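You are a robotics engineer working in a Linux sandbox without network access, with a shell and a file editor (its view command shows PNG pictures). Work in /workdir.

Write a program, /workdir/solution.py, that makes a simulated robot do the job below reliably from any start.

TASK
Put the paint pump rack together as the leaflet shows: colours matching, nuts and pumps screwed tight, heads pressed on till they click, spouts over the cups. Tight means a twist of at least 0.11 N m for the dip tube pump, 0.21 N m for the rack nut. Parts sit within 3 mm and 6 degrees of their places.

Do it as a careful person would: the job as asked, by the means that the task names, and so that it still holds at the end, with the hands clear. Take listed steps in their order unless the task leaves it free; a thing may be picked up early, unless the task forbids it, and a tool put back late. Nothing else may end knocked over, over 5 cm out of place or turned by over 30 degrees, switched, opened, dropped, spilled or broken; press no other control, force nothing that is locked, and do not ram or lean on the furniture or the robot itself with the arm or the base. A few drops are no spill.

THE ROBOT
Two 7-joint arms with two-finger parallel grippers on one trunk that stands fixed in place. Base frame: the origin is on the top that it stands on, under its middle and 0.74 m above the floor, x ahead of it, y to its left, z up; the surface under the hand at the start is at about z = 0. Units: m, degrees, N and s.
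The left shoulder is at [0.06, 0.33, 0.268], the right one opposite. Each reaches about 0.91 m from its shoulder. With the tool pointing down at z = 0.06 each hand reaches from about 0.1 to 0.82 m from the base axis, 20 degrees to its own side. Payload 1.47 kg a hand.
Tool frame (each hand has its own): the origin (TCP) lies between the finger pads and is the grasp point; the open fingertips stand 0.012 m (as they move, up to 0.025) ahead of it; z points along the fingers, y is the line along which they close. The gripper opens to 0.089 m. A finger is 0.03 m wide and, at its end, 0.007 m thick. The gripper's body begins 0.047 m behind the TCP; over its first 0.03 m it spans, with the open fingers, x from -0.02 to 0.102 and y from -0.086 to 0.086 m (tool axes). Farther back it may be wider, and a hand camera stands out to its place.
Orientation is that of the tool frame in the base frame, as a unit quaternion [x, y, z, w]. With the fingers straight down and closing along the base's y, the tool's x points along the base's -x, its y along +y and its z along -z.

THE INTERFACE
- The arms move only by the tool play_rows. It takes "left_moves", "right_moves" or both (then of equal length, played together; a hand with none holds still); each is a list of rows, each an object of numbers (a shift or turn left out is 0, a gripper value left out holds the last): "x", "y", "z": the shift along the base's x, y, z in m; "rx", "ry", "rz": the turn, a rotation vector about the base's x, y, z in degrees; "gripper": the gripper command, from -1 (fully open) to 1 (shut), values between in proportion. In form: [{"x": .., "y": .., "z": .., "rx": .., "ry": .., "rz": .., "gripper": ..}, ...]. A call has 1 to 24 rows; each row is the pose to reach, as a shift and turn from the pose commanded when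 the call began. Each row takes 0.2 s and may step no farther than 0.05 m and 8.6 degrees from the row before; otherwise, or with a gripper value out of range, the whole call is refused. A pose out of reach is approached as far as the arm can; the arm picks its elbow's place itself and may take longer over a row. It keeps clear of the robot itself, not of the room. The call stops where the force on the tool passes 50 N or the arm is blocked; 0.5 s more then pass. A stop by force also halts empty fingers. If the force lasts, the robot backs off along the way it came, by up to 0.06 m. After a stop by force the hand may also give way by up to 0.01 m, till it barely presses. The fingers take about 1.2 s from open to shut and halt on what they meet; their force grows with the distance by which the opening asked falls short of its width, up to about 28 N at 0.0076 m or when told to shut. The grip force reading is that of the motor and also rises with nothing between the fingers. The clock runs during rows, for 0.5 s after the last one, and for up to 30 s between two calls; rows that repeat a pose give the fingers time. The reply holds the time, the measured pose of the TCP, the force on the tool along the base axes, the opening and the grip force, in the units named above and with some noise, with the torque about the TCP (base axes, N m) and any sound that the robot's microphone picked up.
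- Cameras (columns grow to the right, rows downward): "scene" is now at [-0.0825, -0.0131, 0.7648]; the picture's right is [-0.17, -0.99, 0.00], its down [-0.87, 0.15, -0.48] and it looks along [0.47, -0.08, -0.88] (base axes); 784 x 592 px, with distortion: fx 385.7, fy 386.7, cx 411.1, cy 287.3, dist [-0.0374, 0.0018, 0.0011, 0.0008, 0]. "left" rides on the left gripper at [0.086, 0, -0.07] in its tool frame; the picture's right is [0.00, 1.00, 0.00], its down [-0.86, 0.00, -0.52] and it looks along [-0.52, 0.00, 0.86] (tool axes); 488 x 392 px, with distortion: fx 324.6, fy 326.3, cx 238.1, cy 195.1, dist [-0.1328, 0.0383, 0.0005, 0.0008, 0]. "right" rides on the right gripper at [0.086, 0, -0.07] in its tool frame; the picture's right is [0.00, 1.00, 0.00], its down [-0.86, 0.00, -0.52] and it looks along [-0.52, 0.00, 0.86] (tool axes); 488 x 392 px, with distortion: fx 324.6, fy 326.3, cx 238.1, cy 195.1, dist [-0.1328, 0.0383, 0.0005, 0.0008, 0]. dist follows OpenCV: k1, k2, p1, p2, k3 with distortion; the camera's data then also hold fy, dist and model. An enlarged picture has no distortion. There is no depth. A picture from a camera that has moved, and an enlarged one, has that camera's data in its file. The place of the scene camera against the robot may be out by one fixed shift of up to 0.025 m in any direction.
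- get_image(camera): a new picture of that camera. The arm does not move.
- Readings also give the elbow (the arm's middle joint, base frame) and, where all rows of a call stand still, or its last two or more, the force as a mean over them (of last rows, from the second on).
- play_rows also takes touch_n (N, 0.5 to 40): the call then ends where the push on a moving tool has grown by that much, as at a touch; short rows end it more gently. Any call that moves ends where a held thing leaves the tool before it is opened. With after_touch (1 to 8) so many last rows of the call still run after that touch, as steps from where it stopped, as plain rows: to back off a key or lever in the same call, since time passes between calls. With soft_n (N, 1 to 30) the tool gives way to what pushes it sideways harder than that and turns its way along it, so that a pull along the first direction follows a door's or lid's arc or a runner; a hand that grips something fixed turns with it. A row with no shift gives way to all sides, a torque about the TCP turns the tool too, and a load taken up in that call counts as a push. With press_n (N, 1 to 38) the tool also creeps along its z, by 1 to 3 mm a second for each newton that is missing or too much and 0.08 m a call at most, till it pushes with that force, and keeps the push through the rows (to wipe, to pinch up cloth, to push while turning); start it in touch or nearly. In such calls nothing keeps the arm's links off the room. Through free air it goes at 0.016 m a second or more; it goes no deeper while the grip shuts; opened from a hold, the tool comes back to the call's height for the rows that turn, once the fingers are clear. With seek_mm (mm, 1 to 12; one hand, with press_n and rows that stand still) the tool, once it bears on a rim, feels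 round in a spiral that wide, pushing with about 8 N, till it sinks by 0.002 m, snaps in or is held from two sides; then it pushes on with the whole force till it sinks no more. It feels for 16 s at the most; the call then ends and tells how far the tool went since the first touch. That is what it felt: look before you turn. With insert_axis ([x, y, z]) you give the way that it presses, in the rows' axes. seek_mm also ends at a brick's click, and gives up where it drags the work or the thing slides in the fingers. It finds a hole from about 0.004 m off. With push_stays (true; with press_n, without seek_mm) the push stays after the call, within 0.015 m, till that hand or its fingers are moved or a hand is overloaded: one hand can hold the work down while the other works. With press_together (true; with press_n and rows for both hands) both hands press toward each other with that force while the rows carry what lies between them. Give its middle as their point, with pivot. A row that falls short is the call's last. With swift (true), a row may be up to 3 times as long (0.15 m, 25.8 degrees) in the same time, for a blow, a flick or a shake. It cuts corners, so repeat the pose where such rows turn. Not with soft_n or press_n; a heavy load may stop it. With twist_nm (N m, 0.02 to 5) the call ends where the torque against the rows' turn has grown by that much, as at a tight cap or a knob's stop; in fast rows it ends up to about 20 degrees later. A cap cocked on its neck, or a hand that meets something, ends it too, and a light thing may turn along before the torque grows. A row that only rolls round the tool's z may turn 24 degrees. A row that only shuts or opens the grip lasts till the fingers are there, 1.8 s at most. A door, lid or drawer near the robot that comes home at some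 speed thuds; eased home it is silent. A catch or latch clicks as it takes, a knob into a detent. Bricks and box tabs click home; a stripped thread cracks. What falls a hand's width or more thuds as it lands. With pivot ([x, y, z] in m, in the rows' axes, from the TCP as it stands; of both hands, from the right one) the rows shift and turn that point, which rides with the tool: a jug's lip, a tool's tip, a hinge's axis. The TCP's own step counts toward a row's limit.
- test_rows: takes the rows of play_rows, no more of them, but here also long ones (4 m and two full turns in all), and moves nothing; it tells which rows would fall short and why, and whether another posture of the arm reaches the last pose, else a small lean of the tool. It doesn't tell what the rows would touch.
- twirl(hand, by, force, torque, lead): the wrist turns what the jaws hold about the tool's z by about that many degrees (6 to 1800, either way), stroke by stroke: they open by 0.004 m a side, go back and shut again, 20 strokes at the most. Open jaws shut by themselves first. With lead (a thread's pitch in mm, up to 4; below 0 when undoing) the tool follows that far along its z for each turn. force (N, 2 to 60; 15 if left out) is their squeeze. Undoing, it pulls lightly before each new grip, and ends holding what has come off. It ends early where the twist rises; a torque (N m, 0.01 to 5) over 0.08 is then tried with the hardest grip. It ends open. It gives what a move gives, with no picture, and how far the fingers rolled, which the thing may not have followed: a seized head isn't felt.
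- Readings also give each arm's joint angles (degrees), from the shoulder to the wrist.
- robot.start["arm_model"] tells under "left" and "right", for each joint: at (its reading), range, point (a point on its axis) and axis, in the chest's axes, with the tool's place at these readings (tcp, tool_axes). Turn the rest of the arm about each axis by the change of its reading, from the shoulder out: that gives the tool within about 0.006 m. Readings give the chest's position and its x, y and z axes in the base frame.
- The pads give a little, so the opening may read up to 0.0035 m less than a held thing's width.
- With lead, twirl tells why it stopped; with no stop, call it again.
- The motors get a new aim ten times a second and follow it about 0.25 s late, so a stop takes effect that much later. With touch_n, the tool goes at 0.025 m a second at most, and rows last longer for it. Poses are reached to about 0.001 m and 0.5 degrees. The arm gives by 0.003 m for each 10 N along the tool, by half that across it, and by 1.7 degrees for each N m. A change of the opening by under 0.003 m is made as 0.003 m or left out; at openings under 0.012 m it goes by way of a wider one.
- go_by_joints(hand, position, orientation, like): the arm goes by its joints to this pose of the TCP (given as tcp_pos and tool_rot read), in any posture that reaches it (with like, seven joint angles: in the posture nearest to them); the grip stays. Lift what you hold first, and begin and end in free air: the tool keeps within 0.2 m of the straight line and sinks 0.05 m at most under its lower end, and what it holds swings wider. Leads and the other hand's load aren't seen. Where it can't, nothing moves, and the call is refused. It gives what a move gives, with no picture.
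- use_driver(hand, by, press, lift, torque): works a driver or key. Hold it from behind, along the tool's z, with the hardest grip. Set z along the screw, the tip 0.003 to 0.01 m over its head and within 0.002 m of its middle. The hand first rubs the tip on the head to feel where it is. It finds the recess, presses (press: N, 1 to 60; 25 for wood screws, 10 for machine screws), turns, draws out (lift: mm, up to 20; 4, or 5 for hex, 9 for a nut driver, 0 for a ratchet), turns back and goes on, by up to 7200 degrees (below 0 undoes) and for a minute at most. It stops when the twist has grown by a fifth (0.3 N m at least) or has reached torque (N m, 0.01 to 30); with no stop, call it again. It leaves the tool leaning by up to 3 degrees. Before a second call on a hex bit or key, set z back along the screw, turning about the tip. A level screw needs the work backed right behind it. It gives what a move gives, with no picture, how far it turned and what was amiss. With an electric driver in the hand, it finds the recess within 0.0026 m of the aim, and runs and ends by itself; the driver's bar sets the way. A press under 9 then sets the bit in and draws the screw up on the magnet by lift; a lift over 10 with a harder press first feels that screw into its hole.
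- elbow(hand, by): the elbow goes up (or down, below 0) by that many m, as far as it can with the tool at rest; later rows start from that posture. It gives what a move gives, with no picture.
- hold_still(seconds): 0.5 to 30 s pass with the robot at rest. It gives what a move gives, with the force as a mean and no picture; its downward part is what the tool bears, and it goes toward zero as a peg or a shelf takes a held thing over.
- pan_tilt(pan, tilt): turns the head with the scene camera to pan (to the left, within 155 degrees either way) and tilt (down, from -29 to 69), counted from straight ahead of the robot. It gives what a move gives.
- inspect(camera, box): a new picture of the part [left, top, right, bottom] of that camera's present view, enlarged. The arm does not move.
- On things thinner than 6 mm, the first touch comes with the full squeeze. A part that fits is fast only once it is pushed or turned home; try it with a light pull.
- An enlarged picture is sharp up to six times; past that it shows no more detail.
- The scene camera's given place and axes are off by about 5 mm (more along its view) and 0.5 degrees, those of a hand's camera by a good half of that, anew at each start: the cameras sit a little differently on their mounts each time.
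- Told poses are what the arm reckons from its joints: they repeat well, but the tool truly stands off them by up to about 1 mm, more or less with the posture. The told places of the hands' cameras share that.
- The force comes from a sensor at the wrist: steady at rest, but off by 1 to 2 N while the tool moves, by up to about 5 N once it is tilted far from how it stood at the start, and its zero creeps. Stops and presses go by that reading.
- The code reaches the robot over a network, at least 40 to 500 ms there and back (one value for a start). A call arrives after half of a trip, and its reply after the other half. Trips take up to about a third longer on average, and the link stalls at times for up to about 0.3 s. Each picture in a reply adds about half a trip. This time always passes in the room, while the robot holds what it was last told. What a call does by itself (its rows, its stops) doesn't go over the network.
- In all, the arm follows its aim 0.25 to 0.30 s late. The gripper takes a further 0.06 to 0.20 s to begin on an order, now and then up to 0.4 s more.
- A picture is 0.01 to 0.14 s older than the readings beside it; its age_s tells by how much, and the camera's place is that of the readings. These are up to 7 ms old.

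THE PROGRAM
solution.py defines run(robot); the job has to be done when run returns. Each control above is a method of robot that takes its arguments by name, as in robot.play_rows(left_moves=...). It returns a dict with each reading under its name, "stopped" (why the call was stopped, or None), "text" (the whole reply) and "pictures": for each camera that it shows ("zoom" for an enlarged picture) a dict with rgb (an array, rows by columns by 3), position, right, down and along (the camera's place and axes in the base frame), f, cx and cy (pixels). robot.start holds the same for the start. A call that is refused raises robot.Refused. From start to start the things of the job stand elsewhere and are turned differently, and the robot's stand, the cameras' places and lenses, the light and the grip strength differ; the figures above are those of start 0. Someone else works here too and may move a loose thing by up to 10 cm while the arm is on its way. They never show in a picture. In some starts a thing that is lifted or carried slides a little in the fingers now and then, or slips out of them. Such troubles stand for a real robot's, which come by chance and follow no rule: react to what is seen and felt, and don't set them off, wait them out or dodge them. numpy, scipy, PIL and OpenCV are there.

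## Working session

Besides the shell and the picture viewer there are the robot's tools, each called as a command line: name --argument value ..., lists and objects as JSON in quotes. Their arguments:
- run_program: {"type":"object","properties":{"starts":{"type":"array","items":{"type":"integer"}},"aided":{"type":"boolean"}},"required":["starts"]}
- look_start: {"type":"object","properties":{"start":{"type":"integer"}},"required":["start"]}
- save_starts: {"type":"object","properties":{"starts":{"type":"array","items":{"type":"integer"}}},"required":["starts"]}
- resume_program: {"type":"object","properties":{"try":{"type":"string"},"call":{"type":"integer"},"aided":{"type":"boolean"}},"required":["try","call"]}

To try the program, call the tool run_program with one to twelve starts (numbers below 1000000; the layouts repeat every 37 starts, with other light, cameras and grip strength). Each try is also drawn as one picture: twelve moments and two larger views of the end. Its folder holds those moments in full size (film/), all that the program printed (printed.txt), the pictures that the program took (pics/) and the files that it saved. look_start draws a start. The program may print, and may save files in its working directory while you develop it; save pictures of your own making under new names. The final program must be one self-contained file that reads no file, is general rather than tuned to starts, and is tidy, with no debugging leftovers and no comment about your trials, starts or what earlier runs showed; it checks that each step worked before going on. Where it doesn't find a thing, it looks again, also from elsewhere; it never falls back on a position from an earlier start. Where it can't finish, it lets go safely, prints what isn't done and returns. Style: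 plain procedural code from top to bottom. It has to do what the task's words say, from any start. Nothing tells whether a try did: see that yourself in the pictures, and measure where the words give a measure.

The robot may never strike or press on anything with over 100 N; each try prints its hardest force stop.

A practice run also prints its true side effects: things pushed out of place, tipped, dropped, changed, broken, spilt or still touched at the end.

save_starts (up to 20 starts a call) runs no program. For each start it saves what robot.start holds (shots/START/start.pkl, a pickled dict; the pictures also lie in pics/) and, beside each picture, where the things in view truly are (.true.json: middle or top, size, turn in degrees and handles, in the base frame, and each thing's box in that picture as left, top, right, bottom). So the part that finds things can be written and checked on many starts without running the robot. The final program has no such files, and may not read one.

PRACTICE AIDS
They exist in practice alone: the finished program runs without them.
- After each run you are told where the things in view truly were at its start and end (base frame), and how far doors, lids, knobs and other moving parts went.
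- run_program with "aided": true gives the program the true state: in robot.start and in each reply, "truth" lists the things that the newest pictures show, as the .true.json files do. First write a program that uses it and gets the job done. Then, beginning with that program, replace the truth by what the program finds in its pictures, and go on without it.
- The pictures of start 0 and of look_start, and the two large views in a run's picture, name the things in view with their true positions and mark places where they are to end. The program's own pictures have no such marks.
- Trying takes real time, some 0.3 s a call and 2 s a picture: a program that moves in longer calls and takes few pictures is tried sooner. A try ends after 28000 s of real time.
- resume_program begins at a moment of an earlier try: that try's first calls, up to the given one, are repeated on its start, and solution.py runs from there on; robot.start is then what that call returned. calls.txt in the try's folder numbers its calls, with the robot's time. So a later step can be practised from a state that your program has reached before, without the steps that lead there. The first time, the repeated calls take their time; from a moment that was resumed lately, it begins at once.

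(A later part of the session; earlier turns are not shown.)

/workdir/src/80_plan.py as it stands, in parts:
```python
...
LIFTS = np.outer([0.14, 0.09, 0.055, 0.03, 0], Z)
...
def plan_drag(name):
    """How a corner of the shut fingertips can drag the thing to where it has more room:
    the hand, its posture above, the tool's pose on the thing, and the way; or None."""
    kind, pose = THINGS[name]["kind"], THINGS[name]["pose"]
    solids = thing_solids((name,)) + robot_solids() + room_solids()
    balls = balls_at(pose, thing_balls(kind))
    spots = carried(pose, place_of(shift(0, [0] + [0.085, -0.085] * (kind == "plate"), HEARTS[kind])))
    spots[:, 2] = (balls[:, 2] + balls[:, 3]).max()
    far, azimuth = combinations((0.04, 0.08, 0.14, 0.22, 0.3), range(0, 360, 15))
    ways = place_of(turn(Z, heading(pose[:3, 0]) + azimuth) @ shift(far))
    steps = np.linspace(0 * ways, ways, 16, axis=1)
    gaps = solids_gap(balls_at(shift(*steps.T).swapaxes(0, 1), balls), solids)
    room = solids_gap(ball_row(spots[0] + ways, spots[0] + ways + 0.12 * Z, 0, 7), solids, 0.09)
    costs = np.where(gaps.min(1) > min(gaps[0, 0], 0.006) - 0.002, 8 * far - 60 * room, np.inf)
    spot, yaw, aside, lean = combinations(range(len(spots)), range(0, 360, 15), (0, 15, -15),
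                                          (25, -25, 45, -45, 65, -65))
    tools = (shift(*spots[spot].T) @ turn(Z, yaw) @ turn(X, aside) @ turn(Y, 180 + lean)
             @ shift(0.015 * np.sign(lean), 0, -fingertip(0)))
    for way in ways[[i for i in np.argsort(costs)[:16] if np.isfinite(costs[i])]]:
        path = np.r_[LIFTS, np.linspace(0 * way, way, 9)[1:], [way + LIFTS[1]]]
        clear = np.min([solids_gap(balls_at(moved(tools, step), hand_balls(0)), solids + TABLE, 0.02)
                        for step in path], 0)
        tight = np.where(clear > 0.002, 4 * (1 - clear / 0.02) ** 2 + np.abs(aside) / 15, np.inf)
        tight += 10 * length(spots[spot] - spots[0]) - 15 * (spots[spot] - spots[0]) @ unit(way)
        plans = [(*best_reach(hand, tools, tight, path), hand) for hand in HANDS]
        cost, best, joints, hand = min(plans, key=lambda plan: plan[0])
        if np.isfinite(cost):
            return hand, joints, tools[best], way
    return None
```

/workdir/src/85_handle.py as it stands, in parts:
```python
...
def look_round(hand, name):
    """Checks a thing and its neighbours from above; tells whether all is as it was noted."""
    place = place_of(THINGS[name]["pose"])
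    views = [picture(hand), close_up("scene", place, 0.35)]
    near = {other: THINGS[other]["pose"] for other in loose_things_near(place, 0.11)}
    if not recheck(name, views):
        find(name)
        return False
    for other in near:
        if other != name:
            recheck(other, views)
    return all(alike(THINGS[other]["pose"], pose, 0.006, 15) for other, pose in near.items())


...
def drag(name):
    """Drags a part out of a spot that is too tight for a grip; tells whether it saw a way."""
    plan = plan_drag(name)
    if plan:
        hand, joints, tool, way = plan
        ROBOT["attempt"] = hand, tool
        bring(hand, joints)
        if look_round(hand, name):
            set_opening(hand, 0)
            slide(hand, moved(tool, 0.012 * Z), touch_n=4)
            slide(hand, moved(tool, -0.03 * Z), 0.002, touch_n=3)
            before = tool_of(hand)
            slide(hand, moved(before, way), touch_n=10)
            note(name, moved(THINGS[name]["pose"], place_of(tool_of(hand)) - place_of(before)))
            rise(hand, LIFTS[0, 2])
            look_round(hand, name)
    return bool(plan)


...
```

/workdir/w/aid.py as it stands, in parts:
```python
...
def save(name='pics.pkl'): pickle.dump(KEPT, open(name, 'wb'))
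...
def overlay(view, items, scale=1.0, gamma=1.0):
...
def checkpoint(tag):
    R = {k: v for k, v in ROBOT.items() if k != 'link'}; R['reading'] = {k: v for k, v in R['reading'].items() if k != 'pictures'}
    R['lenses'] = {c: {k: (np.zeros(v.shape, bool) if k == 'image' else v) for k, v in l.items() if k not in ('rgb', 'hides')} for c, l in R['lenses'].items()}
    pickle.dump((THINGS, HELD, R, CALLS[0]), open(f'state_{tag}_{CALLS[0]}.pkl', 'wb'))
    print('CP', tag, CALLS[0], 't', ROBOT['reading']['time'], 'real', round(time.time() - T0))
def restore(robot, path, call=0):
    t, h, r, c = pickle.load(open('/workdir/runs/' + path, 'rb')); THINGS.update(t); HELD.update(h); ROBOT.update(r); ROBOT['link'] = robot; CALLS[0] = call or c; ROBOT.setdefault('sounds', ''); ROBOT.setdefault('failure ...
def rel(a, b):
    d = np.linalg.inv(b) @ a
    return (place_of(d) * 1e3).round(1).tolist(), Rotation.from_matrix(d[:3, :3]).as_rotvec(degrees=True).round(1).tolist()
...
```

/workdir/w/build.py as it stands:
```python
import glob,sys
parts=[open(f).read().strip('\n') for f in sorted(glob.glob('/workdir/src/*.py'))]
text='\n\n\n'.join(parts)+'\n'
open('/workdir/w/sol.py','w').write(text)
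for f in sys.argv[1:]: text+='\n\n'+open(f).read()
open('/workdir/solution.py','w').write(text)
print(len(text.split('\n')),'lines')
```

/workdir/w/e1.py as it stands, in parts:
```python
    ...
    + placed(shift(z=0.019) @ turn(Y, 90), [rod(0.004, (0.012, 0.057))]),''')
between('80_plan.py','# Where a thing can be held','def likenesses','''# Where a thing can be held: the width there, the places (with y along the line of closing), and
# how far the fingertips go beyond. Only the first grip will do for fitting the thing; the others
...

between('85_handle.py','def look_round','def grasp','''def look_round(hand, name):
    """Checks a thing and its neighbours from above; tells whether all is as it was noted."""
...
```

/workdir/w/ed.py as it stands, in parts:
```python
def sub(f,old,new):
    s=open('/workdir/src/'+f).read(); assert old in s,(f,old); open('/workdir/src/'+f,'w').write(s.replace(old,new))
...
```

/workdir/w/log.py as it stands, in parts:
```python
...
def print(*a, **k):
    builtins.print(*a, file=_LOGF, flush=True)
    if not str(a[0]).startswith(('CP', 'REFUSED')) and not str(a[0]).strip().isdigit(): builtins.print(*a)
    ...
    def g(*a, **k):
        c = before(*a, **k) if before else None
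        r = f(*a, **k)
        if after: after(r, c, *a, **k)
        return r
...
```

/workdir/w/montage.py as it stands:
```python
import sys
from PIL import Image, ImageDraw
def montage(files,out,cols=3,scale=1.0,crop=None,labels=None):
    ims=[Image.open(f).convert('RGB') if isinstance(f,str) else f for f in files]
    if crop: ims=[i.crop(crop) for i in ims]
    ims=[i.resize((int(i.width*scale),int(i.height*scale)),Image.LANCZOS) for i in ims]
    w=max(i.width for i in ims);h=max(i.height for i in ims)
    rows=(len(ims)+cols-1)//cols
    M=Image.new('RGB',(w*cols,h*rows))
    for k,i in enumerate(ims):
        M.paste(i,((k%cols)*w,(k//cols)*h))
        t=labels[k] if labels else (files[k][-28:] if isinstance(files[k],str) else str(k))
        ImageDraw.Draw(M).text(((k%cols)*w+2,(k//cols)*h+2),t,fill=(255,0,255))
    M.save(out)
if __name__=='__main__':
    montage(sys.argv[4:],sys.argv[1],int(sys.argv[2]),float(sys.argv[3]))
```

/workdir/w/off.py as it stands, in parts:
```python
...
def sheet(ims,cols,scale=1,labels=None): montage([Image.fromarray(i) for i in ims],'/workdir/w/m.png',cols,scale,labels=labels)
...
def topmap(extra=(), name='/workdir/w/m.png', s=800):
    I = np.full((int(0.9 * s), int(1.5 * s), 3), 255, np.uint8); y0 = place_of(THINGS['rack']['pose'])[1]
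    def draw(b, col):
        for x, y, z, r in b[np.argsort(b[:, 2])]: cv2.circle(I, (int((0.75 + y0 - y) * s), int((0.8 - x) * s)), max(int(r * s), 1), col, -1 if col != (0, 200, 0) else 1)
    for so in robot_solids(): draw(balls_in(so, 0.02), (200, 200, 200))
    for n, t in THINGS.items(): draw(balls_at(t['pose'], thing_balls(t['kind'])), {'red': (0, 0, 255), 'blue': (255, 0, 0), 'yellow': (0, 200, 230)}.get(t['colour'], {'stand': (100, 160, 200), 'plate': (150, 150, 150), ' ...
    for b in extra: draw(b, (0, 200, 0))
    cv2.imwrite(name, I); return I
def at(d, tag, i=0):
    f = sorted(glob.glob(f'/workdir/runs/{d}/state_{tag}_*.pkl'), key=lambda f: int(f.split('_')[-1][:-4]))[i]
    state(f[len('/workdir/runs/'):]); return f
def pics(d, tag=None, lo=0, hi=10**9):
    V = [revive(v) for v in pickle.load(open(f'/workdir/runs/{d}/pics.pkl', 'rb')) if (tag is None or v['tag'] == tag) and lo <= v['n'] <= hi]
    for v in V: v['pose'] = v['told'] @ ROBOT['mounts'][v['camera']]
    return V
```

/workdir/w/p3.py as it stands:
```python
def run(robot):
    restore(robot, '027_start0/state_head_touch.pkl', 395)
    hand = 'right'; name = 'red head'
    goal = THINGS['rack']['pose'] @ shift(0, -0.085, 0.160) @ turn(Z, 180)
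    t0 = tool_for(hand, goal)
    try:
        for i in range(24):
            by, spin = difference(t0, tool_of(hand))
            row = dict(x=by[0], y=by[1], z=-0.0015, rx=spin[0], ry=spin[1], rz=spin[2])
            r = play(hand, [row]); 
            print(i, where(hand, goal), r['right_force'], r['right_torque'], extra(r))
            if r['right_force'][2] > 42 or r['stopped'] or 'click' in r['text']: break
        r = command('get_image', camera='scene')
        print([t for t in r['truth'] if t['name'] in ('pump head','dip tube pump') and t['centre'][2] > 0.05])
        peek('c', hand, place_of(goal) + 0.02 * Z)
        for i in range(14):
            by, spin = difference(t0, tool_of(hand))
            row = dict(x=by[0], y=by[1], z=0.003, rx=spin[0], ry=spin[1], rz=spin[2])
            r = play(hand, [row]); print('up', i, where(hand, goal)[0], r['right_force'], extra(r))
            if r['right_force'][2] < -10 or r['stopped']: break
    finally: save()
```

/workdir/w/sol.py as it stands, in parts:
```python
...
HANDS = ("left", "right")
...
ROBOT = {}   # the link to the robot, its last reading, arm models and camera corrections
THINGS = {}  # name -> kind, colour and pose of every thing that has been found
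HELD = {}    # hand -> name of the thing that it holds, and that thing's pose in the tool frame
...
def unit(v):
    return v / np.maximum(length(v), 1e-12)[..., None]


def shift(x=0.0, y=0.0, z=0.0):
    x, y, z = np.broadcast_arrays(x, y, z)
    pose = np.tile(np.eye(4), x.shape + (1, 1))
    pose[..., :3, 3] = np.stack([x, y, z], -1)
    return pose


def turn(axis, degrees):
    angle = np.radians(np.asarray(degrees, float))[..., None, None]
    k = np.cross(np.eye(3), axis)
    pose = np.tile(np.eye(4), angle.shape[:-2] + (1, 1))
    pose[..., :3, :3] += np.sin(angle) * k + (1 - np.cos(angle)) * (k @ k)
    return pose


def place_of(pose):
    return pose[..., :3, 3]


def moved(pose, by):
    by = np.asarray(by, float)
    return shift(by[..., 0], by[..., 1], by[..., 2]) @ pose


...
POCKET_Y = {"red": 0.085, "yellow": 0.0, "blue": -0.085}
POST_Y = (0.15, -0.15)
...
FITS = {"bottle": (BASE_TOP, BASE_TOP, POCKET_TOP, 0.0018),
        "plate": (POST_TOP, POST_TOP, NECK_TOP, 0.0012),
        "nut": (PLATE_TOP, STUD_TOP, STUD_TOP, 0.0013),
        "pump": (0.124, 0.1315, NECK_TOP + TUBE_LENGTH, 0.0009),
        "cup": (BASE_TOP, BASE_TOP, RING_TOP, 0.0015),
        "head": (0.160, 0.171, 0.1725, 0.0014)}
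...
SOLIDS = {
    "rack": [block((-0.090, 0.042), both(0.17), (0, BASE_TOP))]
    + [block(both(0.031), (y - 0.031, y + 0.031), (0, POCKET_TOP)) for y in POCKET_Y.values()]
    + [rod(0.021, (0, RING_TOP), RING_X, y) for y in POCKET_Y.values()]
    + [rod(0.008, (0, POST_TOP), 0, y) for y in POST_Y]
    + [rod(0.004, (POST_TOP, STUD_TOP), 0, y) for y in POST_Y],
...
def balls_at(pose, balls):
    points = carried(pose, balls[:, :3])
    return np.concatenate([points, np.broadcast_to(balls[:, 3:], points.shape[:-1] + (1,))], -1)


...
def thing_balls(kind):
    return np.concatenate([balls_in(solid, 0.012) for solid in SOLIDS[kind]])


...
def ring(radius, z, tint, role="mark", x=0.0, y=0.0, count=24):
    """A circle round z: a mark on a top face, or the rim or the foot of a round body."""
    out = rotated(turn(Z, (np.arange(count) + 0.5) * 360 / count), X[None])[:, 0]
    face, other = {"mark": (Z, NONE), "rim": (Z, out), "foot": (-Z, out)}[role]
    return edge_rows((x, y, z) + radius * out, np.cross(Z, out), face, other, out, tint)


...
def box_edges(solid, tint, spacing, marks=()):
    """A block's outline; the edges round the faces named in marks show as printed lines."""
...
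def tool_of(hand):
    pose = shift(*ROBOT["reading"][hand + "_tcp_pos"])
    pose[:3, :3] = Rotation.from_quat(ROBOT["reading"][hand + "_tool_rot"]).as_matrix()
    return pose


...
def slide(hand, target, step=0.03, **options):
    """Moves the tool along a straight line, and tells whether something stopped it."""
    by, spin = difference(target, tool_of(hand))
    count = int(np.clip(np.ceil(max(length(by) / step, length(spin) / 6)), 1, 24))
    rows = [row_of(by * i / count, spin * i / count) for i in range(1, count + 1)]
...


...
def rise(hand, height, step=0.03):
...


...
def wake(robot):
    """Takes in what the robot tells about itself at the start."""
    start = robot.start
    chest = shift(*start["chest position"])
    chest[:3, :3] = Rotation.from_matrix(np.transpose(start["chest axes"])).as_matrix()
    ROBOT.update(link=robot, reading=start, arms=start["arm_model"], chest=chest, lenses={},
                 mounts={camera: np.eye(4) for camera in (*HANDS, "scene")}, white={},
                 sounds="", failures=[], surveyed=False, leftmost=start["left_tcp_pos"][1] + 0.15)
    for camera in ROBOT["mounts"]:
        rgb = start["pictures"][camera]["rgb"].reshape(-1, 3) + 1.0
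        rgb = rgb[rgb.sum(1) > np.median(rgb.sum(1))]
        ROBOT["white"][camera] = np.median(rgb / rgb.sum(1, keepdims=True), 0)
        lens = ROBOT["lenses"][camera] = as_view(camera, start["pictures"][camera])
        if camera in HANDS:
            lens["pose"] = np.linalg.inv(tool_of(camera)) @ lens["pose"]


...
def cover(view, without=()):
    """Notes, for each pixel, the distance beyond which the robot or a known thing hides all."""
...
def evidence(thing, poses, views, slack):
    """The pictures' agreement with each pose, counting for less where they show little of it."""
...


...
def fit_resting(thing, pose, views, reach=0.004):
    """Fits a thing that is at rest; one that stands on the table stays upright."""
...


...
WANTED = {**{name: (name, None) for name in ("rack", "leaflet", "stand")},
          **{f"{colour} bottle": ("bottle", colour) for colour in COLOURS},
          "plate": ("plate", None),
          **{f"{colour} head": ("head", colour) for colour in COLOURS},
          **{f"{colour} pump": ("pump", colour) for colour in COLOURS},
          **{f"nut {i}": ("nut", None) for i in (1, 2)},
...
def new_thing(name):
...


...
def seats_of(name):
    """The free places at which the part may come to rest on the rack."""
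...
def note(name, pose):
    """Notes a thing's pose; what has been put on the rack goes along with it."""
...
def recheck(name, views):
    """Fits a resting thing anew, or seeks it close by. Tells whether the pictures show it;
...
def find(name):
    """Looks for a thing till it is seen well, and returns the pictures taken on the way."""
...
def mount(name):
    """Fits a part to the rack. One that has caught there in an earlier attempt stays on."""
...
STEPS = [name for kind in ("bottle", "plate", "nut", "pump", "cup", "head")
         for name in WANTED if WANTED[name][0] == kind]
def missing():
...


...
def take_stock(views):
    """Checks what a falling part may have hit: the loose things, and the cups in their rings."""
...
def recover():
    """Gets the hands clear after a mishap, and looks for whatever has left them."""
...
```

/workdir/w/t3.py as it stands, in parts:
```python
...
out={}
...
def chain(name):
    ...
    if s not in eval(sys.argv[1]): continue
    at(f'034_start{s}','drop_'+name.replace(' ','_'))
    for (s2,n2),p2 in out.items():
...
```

```bash
cd /workdir/w; cat > t4.py <<'EOF'
from t3 import *
for d,tag,i in (('031_start21','plate',2),('031_start1','end',0)):
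    at(d,tag,i); ROBOT['failures']=[]; HELD.clear()
    print(d,rel(THINGS['plate']['pose'],THINGS['rack']['pose']),rel(THINGS['leaflet']['pose'],THINGS['rack']['pose']))
    print(chain('plate'),flush=True)
s,name=11,'red head'
at(f'034_start{s}','drop_'+name.replace(' ','_'))
for n2 in STEPS[:STEPS.index(name)]:
    if 'seat' not in THINGS.get(n2,{}):
        THINGS.pop(n2,None); g=seats_of(n2)[0]; g[2,3]=FITS[WANTED[n2][0]][0]; note(n2,g); THINGS[n2]['seat']=np.linalg.inv(THINGS['rack']['pose'])@g
note(name,out[s,name]); print(chain(name))
EOF
timeout 560 python3 t4.py
```

```text
031_start21 ([76.0, -44.0, 0.0], [0.0, 0.0, -0.1]) ([-177.4, -1.6, 0.0], [0.0, -0.0, 179.1])
['drag [-0.07  0.04  0.  ] (8s)', 'FIT 3.6 (0s)']
031_start1 ([-0.8, 1.1, 235.7], [0.4, 0.0, 179.9]) ([92.9, -43.0, 0.0], [-0.0, -0.0, -4.5])
['relay w47 c1.0 tilt0->0 z0 (97s)', 'FIT 5.7 (1s)']
['STUCK (62s)']
```

```bash
cd /workdir/w; python3 - <<'EOF'
from ed import *
sub('80_plan.py','''        path = np.r_[LIFTS, np.linspace(0 * way, way, 9)[1:], [way + LIFTS[1]]]
''','''        path = np.r_[LIFTS + 0.04 * unit(way), np.linspace(0 * way, way, 9), [way + LIFTS[1]]]
''')
sub('85_handle.py','''            slide(hand, moved(tool, 0.012 * Z), touch_n=4)
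''','''            for lift in (0.012 * Z + 0.04 * unit(way), 0.012 * Z):
                slide(hand, moved(tool, lift), touch_n=4)
''')
sub('85_handle.py','''    if not recheck(name, views):
        find(name)''','''    if recheck(name, views) is False:
        find(name)''')
EOF
python3 build.py aid.py log.py; cat > t4.py <<'EOF'
from t3 import *
s,name=11,'red head'
at(f'034_start{s}','drop_'+name.replace(' ','_'))
for n2 in STEPS[:STEPS.index(name)]:
    if 'seat' not in THINGS.get(n2,{}):
        THINGS.pop(n2,None); g=seats_of(n2)[0]; g[2,3]=FITS[WANTED[n2][0]][0]; note(n2,g); THINGS[n2]['seat']=np.linalg.inv(THINGS['rack']['pose'])@g
note(name,out[s,name]); print(rel(out[s,name],THINGS['rack']['pose']), place_of(THINGS['rack']['pose']), rel(THINGS['leaflet']['pose'],THINGS['rack']['pose'])); print(plan_drag(name))
topmap([balls_at(out[s,name],thing_balls('head'))],s=1000)
EOF
timeout 560 python3 t4.py
cat > r1.py <<'EOF'
def run(robot):
    import os
    s = int(os.getcwd().split('start')[-1])
    path, call = {1: ('031_start1/state_end_301.pkl', 229), 21: ('031_start21/state_plate_218.pkl', 218), 3: ('031_start3/state_end_207.pkl', 123)}[s]
    restore(robot, path, call); ROBOT['reading'] = robot.start; ROBOT['failures'] = []
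    try:
        if s == 1: HELD['right'] = ('plate', np.linalg.inv(tool_of('right')) @ THINGS['plate']['pose']); recover()
        if s == 3:
            hand = min(HANDS, key=lambda h: place_of(tool_of(h))[2]); THINGS['yellow bottle']['width'] = 0.052
            HELD[hand] = ('yellow bottle', shift(z=0.08) @ turn(Y, 180)); recover()
        mount(missing()[0])
    finally: checkpoint('end'); save()
EOF
python3 build.py aid.py log.py r1.py
```

```text
2346 lines
([-8.0, -141.9, 31.8], [-69.5, -50.2, 16.0]) [ 0.3759 -0.0898 -0.    ] ([123.1, -59.8, 0.0], [-0.0, 0.0, -4.2])
('right', array([ -47.324 ,   -5.3918,   -2.8839,  168.2843, -109.9955,  -70.5914,    1.2581]), array([[ 0.0082,  0.8365,  0.5479,  0.3432],
       [ 0.4833, -0.483 ,  0.7302, -0.2317],
       [ 0.8754,  0.2588, -0.4082,  0.0854],
       [ 0.    ,  0.    ,  0.    ,  1.    ]]), array([-0.0738, -0.119 ,  0.    ]))
2360 lines
```

resume_program --try "031_start21" --call 218

```text
start 21: the program ran to its end; ended at 461 s after 42 calls; force stops 0; side effects: none; picture: runs/035_start21/film.png
truly, at the start (base frame, m): pump rack base middle [0.396, 0.256, 0.066], turned 90.0 degrees; square bottle middle [0.176, 0.622, 0.061], turned 17.0 degrees; drip cup middle [0.406, 0.507, 0.02], turned 6.0 degrees; square bottle middle [0.168, 0.429, 0.061], turned 43.0 degrees; drip cup middle [0.339, 0.713, 0.02], turned 64.0 degrees; square bottle middle [0.523, 0.571, 0.061], turned -110.0 degrees; drip cup middle [0.294, 0.512, 0.02], turned 6.0 degrees; neck plate middle [0.265, 0.264, 0.004], turned -88.0 degrees; dip tube pump middle [0.161, 0.032, 0.019], turned 12.0 degrees; pump head middle [0.218, -0.16, 0.014], turned -87.0 degrees; dip tube pump middle [0.216, -0.052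, 0.015], turned -142.0 degrees; pump head middle [0.352, -0.111, 0.014], turned 152.0 degrees; dip tube pump middle [0.559, -0.015, 0.019], turned -169.0 degrees; pump head middle [0.434, -0.225, 0.014], turned -81.0 degrees; rack nut middle [0.061, 0.496, 0.01], turned -95.0 degrees; rack nut middle [0.18, 0.193, 0.01], turned 100.0 degrees
truly, at the end (base frame, m): pump rack base middle [0.396, 0.256, 0.066], turned 90.0 degrees; square bottle middle [0.372, 0.171, 0.078], turned 180.0 degrees; drip cup middle [0.406, 0.507, 0.02], turned 6.0 degrees; square bottle middle [0.373, 0.256, 0.078], turned 90.0 degrees; drip cup middle [0.339, 0.713, 0.02], turned 64.0 degrees; square bottle middle [0.373, 0.342, 0.078], turned -91.0 degrees; drip cup middle [0.294, 0.512, 0.02], turned 6.0 degrees; neck plate middle [0.373, 0.256, 0.118], turned -90.0 degrees; dip tube pump middle [0.161, 0.032, 0.019], turned 12.0 degrees; pump head middle [0.218, -0.16, 0.014], turned -87.0 degrees; dip tube pump middle [0.216, -0.052, 0.015], turned -142.0 degrees; pump head middle [0.352, -0.111, 0.014], turned 152.0 degrees; dip tube pump middle [0.559, -0.015, 0.019], turned -169.0 degrees; pump head middle [0.434, -0.225, 0.014], turned -81.0 degrees; rack nut middle [0.061, 0.496, 0.01], turned -95.0 degrees; rack nut middle [0.18, 0.193, 0.01], turned 100.0 degrees
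```

```bash
cd /workdir; cut -c1-200 runs/035_start21/log.txt
```

```text
CP plate 218 t 389.6 real 231
   390  plan plate  None cpu 0.1
   390  plan plate relay z 0.000 tilt 0 None cpu 0.4
   390  plan plate relay z 0.018 tilt 0 None cpu 0.5
   390  drag plate ('right', array([-0.069,  0.04 ,  0.   ]))
   414   ! play_rows stopped in row 2 (right hand): the force on the tool changed by as much as was asked
   415   recheck plate True ([-2.6, 4.2, 0.0], [-0.0, 0.0, 0.1])
   415  plan plate  ('right', 6.3, 0.007, 0.047, 'lean', 0, 'way', [0.0, 0.0, 0.03]) cpu 0.1
   443   hold 0.24 ([-0.4, -0.1, 1.3], [0.3, -0.1, 0.2]) w 0.0468
   450   hold 0.31 ([-0.0, 0.1, -0.8], [0.1, -0.1, -0.1]) w 0.0468
   457   is_down True [-0.2, 0.2, 0.8] F [-1.0, -0.8, -1.9] w 0.0468 
   460   seat plate ([-0.3, 0.7, 0.3], [-0.0, 0.4, 0.1]) score 0.46 seen 2.78
CP end 260 t 460.1 real 281
```

View /workdir/runs/035_start21/film.png

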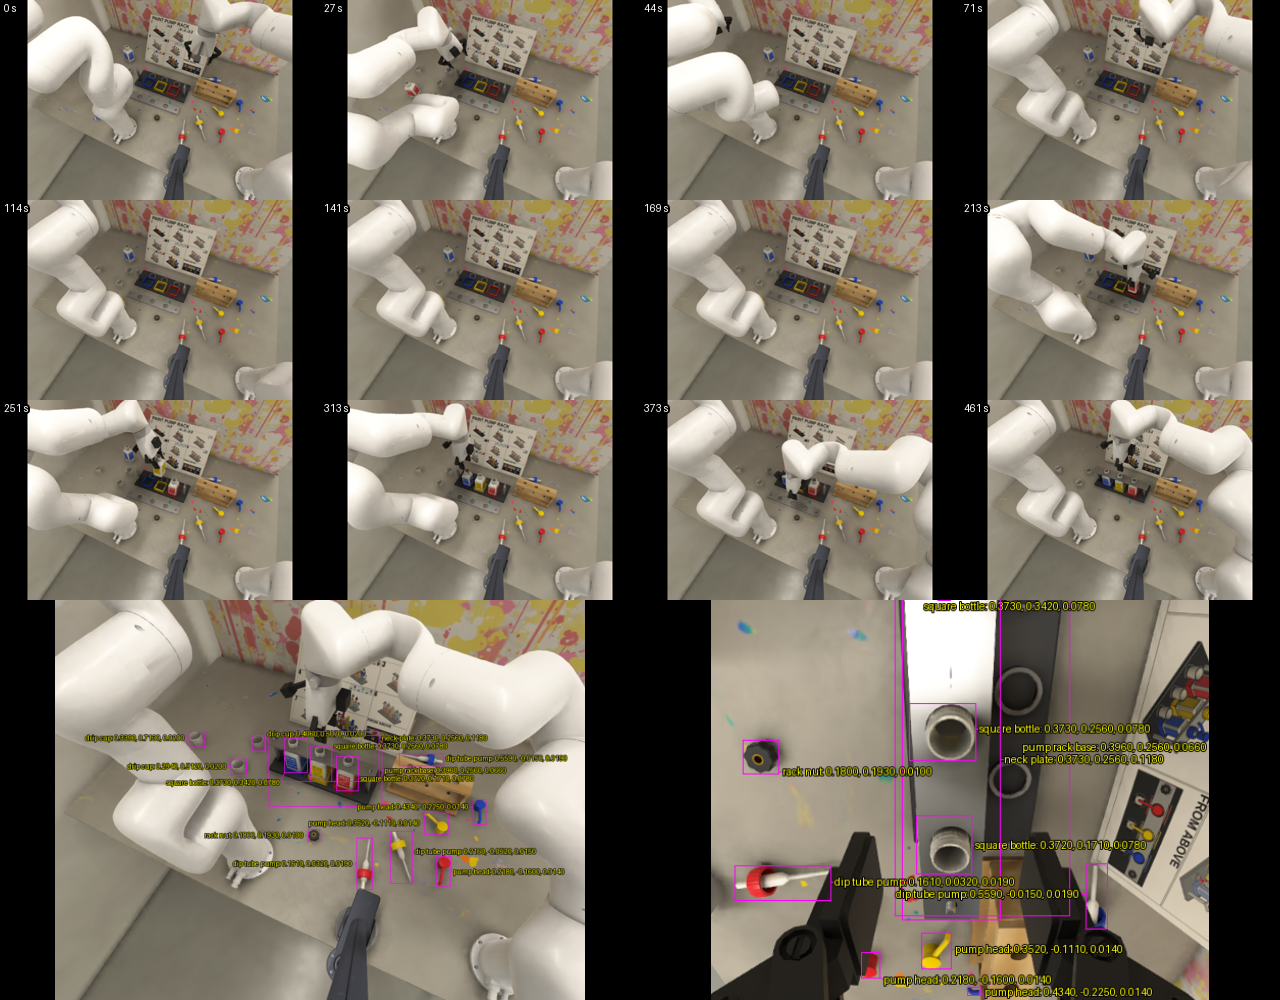

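resume_program --try "031_start1" --call 229

```text
start 1: the program crashed; ended at 385 s after 4 calls; force stops 0; side effects: none; picture: runs/036_start1/film.png
truly, at the start (base frame, m): pump rack base middle [0.436, -0.07, 0.066], turned -92.0 degrees; square bottle middle [0.5, 0.179, 0.061], turned 67.0 degrees; drip cup middle [0.245, 0.217, 0.02], turned -17.0 degrees; square bottle middle [0.296, 0.379, 0.061], turned -69.0 degrees; drip cup middle [0.162, 0.065, 0.02], turned 96.0 degrees; square bottle middle [0.343, 0.216, 0.061], turned -24.0 degrees; drip cup middle [0.224, 0.138, 0.02], turned 71.0 degrees; neck plate middle [0.31, -0.065, 0.004], turned -92.0 degrees; dip tube pump middle [0.377, -0.286, 0.017], turned -146.0 degrees; pump head middle [0.33, -0.387, 0.014], turned 91.0 degrees; dip tube pump middle [0.511, -0.514, 0.019], turned -121.0 degrees; pump head middle [0.192, -0.14, 0.014], turned 148.0 degrees; dip tube pump middle [0.322, -0.213, 0.027], turned 37.0 degrees; pump head middle [0.541, -0.407, 0.014], turned 152.0 degrees; rack nut middle [0.099, -0.002, 0.01], turned -9.0 degrees; rack nut middle [0.109, -0.077, 0.01], turned 125.0 degrees
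truly, at the end (base frame, m): pump rack base middle [0.436, -0.07, 0.066], turned -92.0 degrees; square bottle middle [0.463, 0.013, 0.078], turned -2.0 degrees; drip cup middle [0.245, 0.217, 0.02], turned -17.0 degrees; square bottle middle [0.46, -0.071, 0.078], turned 178.0 degrees; drip cup middle [0.162, 0.065, 0.02], turned 96.0 degrees; square bottle middle [0.457, -0.156, 0.078], turned -2.0 degrees; drip cup middle [0.224, 0.138, 0.02], turned 71.0 degrees; neck plate middle [0.424, -0.068, 0.049], turned -91.0 degrees; dip tube pump middle [0.377, -0.286, 0.017], turned -147.0 degrees; pump head middle [0.33, -0.387, 0.014], turned 91.0 degrees; dip tube pump middle [0.511, -0.514, 0.019], turned -121.0 degrees; pump head middle [0.192, -0.14, 0.014], turned 148.0 degrees; dip tube pump middle [0.411, 0.251, 0.019], turned -1.0 degrees; rack nut middle [0.099, -0.002, 0.01], turned -9.0 degrees; rack nut middle [0.109, -0.077, 0.01], turned 125.0 degrees; drying stand middle [0.458, -0.386, 0.054], turned -92.0 degrees
Traceback (most recent call last):
  File "solution.py", line 2354, in run
    if s == 1: HELD['right'] = ('plate', np.linalg.inv(tool_of('right')) @ THINGS['plate']['pose']); recover()
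                                                                                                     ~~~~~~~^^
  File "solution.py", line 2300, in g
    r = f(*a, **k)
  File "solution.py", line 2144, in recover
    set_down(hand)
    ~~~~~~~~^^^^^^
  File "solution.py", line 2300, in g
    r = f(*a, **k)
  File "solution.py", line 1793, in set_down
    goal = carry(hand, resting_places)
  File "solution.py", line 1779, in carry
    raise Trouble(f"the {name} cannot be put there as it is held")
<run_path>.Trouble: the plate cannot be put there as it is held
```

```bash
cd /workdir/w; python3 - <<'EOF'
s=open('r1.py').read()
s=s.replace("HELD['right'] = ('plate', np.linalg.inv(tool_of('right')) @ THINGS['plate']['pose']); recover()","rise('right', 0.1); take_stock(find('plate'))")
open('r1.py','w').write(s)
EOF
python3 build.py aid.py log.py r1.py
```

```text
2360 lines
```

resume_program --try "031_start1" --call 229

```text
start 1: the program crashed; ended at 1007 s after 283 calls; force stops 0; side effects: none; picture: runs/037_start1/film.png
truly, at the start (base frame, m): pump rack base middle [0.436, -0.07, 0.066], turned -92.0 degrees; square bottle middle [0.5, 0.179, 0.061], turned 67.0 degrees; drip cup middle [0.245, 0.217, 0.02], turned -17.0 degrees; square bottle middle [0.296, 0.379, 0.061], turned -69.0 degrees; drip cup middle [0.162, 0.065, 0.02], turned 96.0 degrees; square bottle middle [0.343, 0.216, 0.061], turned -24.0 degrees; drip cup middle [0.224, 0.138, 0.02], turned 71.0 degrees; neck plate middle [0.31, -0.065, 0.004], turned -92.0 degrees; dip tube pump middle [0.377, -0.286, 0.017], turned -146.0 degrees; pump head middle [0.33, -0.387, 0.014], turned 91.0 degrees; dip tube pump middle [0.511, -0.514, 0.019], turned -121.0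 degrees; pump head middle [0.192, -0.14, 0.014], turned 148.0 degrees; dip tube pump middle [0.322, -0.213, 0.027], turned 37.0 degrees; pump head middle [0.541, -0.407, 0.014], turned 152.0 degrees; rack nut middle [0.099, -0.002, 0.01], turned -9.0 degrees; rack nut middle [0.109, -0.077, 0.01], turned 125.0 degrees
truly, at the end (base frame, m): pump rack base middle [0.436, -0.07, 0.066], turned -92.0 degrees; square bottle middle [0.463, 0.013, 0.078], turned -2.0 degrees; drip cup middle [0.245, 0.217, 0.02], turned -17.0 degrees; square bottle middle [0.46, -0.071, 0.078], turned 178.0 degrees; drip cup middle [0.162, 0.065, 0.02], turned 96.0 degrees; square bottle middle [0.457, -0.156, 0.078], turned -2.0 degrees; drip cup middle [0.224, 0.138, 0.02], turned 71.0 degrees; neck plate middle [0.424, -0.068, 0.049], turned -91.0 degrees; dip tube pump middle [0.377, -0.286, 0.017], turned -147.0 degrees; pump head middle [0.33, -0.387, 0.014], turned 91.0 degrees; dip tube pump middle [0.511, -0.514, 0.019], turned -121.0 degrees; pump head middle [0.192, -0.14, 0.014], turned 148.0 degrees; dip tube pump middle [0.411, 0.251, 0.019], turned -1.0 degrees; rack nut middle [0.099, -0.002, 0.01], turned -9.0 degrees; rack nut middle [0.109, -0.077, 0.01], turned 125.0 degrees
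Traceback (most recent call last):
  File "solution.py", line 2358, in run
    mount(missing()[0])
    ~~~~~^^^^^^^^^^^^^^
  File "solution.py", line 2300, in g
    r = f(*a, **k)
  File "solution.py", line 2101, in mount
    hand, goal = grip_from_above(name) if THINGS[name].get("caught") else put_on(name)
                                                                          ~~~~~~^^^^^^
  File "solution.py", line 2083, in put_on
    hand = take(name)
  File "solution.py", line 1873, in take
    raise Trouble(f"the {name} could not be picked up")
<run_path>.Trouble: the plate could not be picked up
```

```bash
cd /workdir; cut -c1-170 runs/037_start1/log.txt | head -40; cd w; cat > t5.py <<'EOF'
from off import *
at('037_start1','end'); V=pics('037_start1')
print(len(V), THINGS['plate']['pose'])
sheet([overlay(v,[(THINGS['plate'],THINGS['plate']['pose'])]) for v in V[:9]],3,0.9)
EOF
python3 t5.py
```

```text
   379   find plate
   411    match plate 4 0.45 ([0.515, -0.114, 0.045], 105)
   430    match plate 3 0.43 ([0.516, -0.067, 0.06], 93)
   490    match plate 22 0.39 ([0.518, -0.059, 0.067], 93)
   526    match plate 3 0.44 ([0.508, -0.08, 0.043], 90)
   585    match plate 33 0.43 ([0.513, -0.081, 0.037], 105)
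   625    match plate 3 0.41 ([0.51, -0.072, 0.04], 94)
   706    match plate 44 0.33 ([0.514, -0.014, 0.048], 89)
   747    match plate 3 0.45 ([0.507, -0.106, 0.041], 91)
   747   found plate [ 0.507 -0.106  0.041] [ 1.   -0.04 -0.01]
   747   recheck red pump True ([-1.8, 0.4, 1.2], [-0.0, -0.9, 0.1])
   747   recheck blue pump True ([-1.5, 5.3, -1.1], [0.7, 0.6, 0.4])
CP plate 404 t 746.9 real 292
   747  plan plate  None cpu 0.1
   747  plan plate relay z 0.000 tilt 0 None cpu 0.6
   747  plan plate relay z 0.018 tilt 0 None cpu 0.5
   747  drag plate ('left', array([0.046, 0.296, 0.   ]))
   763   recheck plate None ([-0.0, 0.0, 0.0], [-0.0, -0.0, 0.0])
   793   recheck plate None ([0.0, 0.0, 0.0], [-0.0, -0.0, 0.0])
   793  plan plate  None cpu 0.1
   793  plan plate relay z 0.000 tilt 0 None cpu 0.6
   793  plan plate relay z 0.018 tilt 0 None cpu 0.7
   793  drag plate ('left', array([0.006, 0.04 , 0.   ]))
   800   recheck plate None ([0.0, 0.0, 0.0], [-0.0, -0.0, 0.0])
   819   recheck plate None ([0.0, -0.0, -0.0], [-0.0, -0.0, 0.0])
   819  plan plate  None cpu 0.1
   819  plan plate relay z 0.000 tilt 0 None cpu 0.6
   819  plan plate relay z 0.018 tilt 0 None cpu 0.6
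   819  drag plate ('left', array([0.006, 0.04 , 0.   ]))
   823   recheck plate None ([0.0, -0.0, -0.0], [-0.0, -0.0, 0.0])
   842   recheck plate None ([0.0, 0.0, -0.0], [-0.0, -0.0, 0.0])
   842  plan plate  None cpu 0.1
   842  plan plate relay z 0.000 tilt 0 None cpu 0.7
   842  plan plate relay z 0.018 tilt 0 None cpu 0.6
   842  drag plate ('left', array([ 0.04 , -0.006,  0.   ]))
   846   recheck plate None ([0.0, 0.0, -0.0], [-0.0, -0.0, 0.0])
   865   recheck plate None ([0.0, -0.0, 0.0], [-0.0, -0.0, 0.0])
   865  plan plate  None cpu 0.0
   865  plan plate relay z 0.000 tilt 0 None cpu 0.4
   865  plan plate relay z 0.018 tilt 0 None cpu 0.4
89 [[ 0.4733  0.082   0.8771  0.7826]
 [-0.0141  0.9962 -0.0855  0.4773]
 [-0.8808  0.0281  0.4727  0.0284]
 [ 0.      0.      0.      1.    ]]
```

View /workdir/w/m.png

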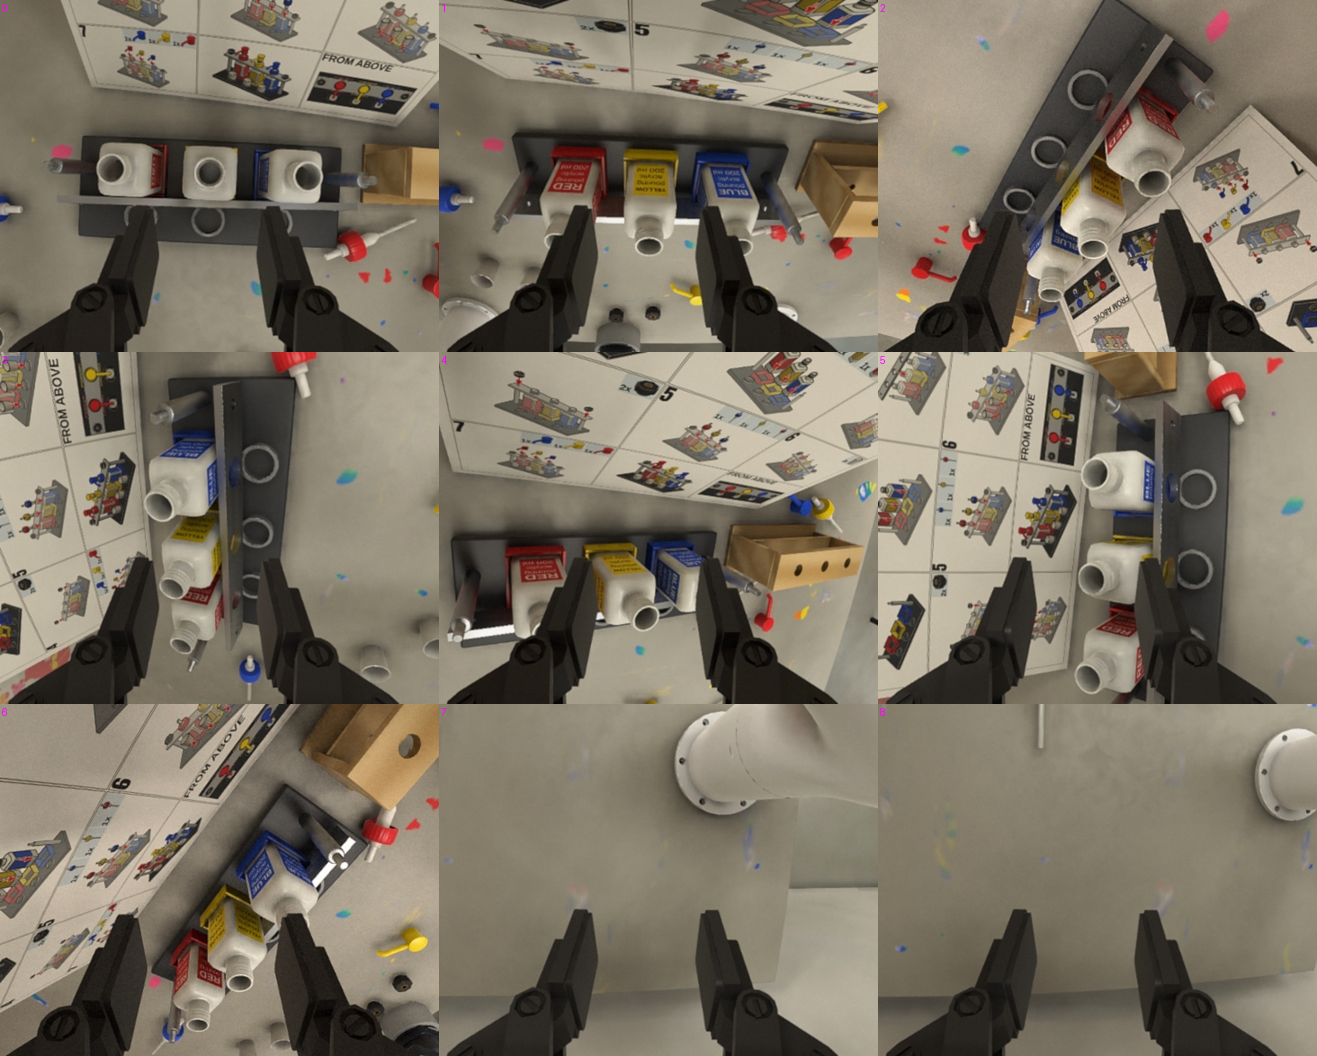

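```bash
cd /workdir/w; cat > t5.py <<'EOF'
from off import *
at('037_start1','plate'); V=pics('037_start1'); false=THINGS.pop('plate')['pose']
old=pics('031_start1',hi=74)
T1=dict(THINGS); at('031_start1','survey')
for v in old: cover(v)
THINGS.clear(); THINGS.update(T1)
for v in V: cover(v)
th=new_thing('plate')
_l=looks_of
def variant(k):
    s=SOLIDS['plate'][0]
    holes=lambda z,f:[ring(0.015,z,'any',y=y,count=16)*f for y in POCKET_Y.values()]+[ring(0.0045,z,'any',y=y,count=10)*f for y in POST_Y]
    flip=np.ones(20); flip[8]=-1
    e={0:[box_edges(s,'any',0.012,(Z,))]+holes(0.008,1),
       1:[box_edges(s,'any',0.012)]+holes(0.008,1)+holes(0,flip),
       2:[box_edges(s,'any',0.012,(Z,-Z))]+holes(0.008,1)+holes(0,flip),
       3:[box_edges(s,'any',0.012,(Z,-Z)),box_edges(s,'any',0.024,(X,-X))]+holes(0.008,1)+holes(0,flip)}[k]
    return np.concatenate(e),[]
for k in range(4):
    looks_of=lambda kind,c,r=variant(k): r if kind=='plate' else _l(kind,c)
    out=[]
    for tilt in (-90,-80,-100,90,80,100):
        p=shift(0.424,-0.068,0.049)@turn(Z,-1)@turn(Y,tilt)@shift(z=-0.004)
        p=fit_resting(th,p,V[:7],0.003); out.append((evidence(th,p[None],V[:7],0.0006)[0],p))
    sc,p=max(out,key=lambda o:o[0])
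    f=fit_resting(th,false,V[:7],0.003)
    flat=fit_resting(th,shift(0.31,-0.065)@turn(Z,-2),old)
    o2=[dict(v,hides=v['hides']*np.inf) for v in old]
    print(k,'true %.2f'%sc,place_of(p).round(3),p[:3,2].round(2),'old %.2f'%evidence(th,p[None],old,0.0006)[0],'| false %.2f old %.2f'%(evidence(th,f[None],V[:7],0.0006)[0],evidence(th,f[None],old,0.0006)[0]), '| flat %.2f'%evidence(th,flat[None],o2,0.0006)[0])
sheet([overlay(v,[(th,p)],1.3) for v in (V[0],V[2],V[3],V[5])],2,1)
EOF
python3 t5.py
```

```text
0 true 0.46 [ 0.428 -0.068  0.048] [-0.99  0.02  0.14] old 0.05 | false 0.30 old 0.00 | flat 0.61
1 true 0.46 [ 0.428 -0.068  0.048] [-0.99  0.02  0.14] old 0.05 | false 0.30 old 0.00 | flat 0.61
2 true 0.46 [ 0.428 -0.068  0.048] [-0.99  0.02  0.14] old 0.05 | false 0.30 old 0.00 | flat 0.61
3 true 0.46 [ 0.428 -0.068  0.048] [-0.99  0.02  0.14] old 0.05 | false 0.30 old 0.00 | flat 0.61
```

View /workdir/w/m.png

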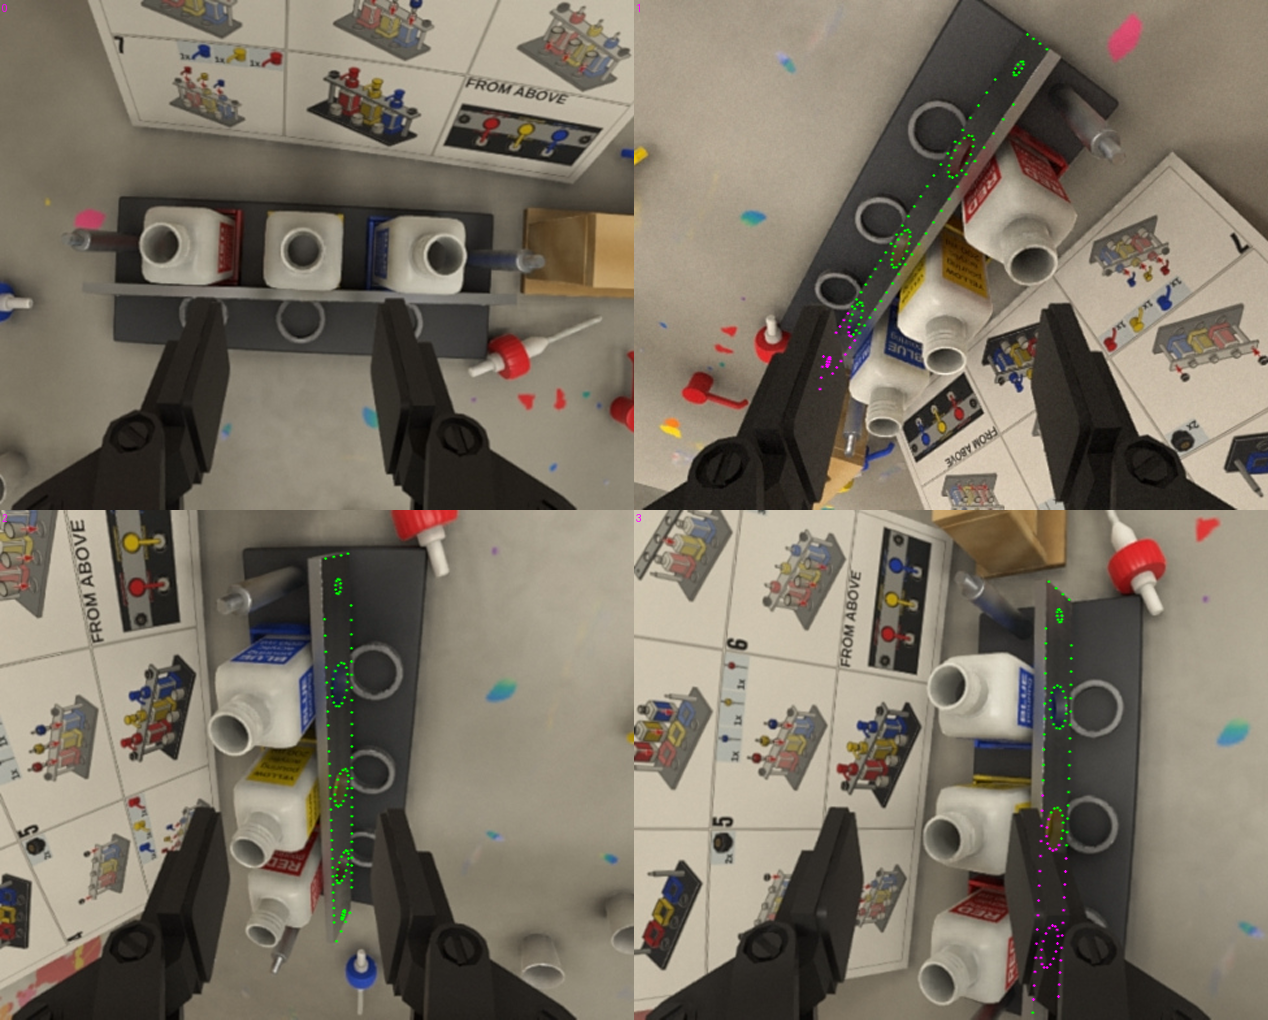

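```bash
cd /workdir/w; sed -i 's/^    looks_of=lambda/    import off; off.looks_of=lambda/' t5.py; python3 t5.py
```

```text
0 true 0.46 [ 0.428 -0.068  0.048] [-0.99  0.02  0.14] old 0.05 | false 0.30 old 0.00 | flat 0.61
1 true 0.45 [ 0.42  -0.068  0.05 ] [ 0.99 -0.02 -0.13] old 0.12 | false 0.31 old 0.22 | flat 0.59
2 true 0.42 [ 0.42  -0.068  0.049] [ 0.99 -0.02 -0.14] old 0.10 | false 0.26 old 0.19 | flat 0.60
3 true 0.50 [ 0.42  -0.068  0.049] [ 0.99 -0.02 -0.14] old 0.06 | false 0.28 old 0.22 | flat 0.60
```

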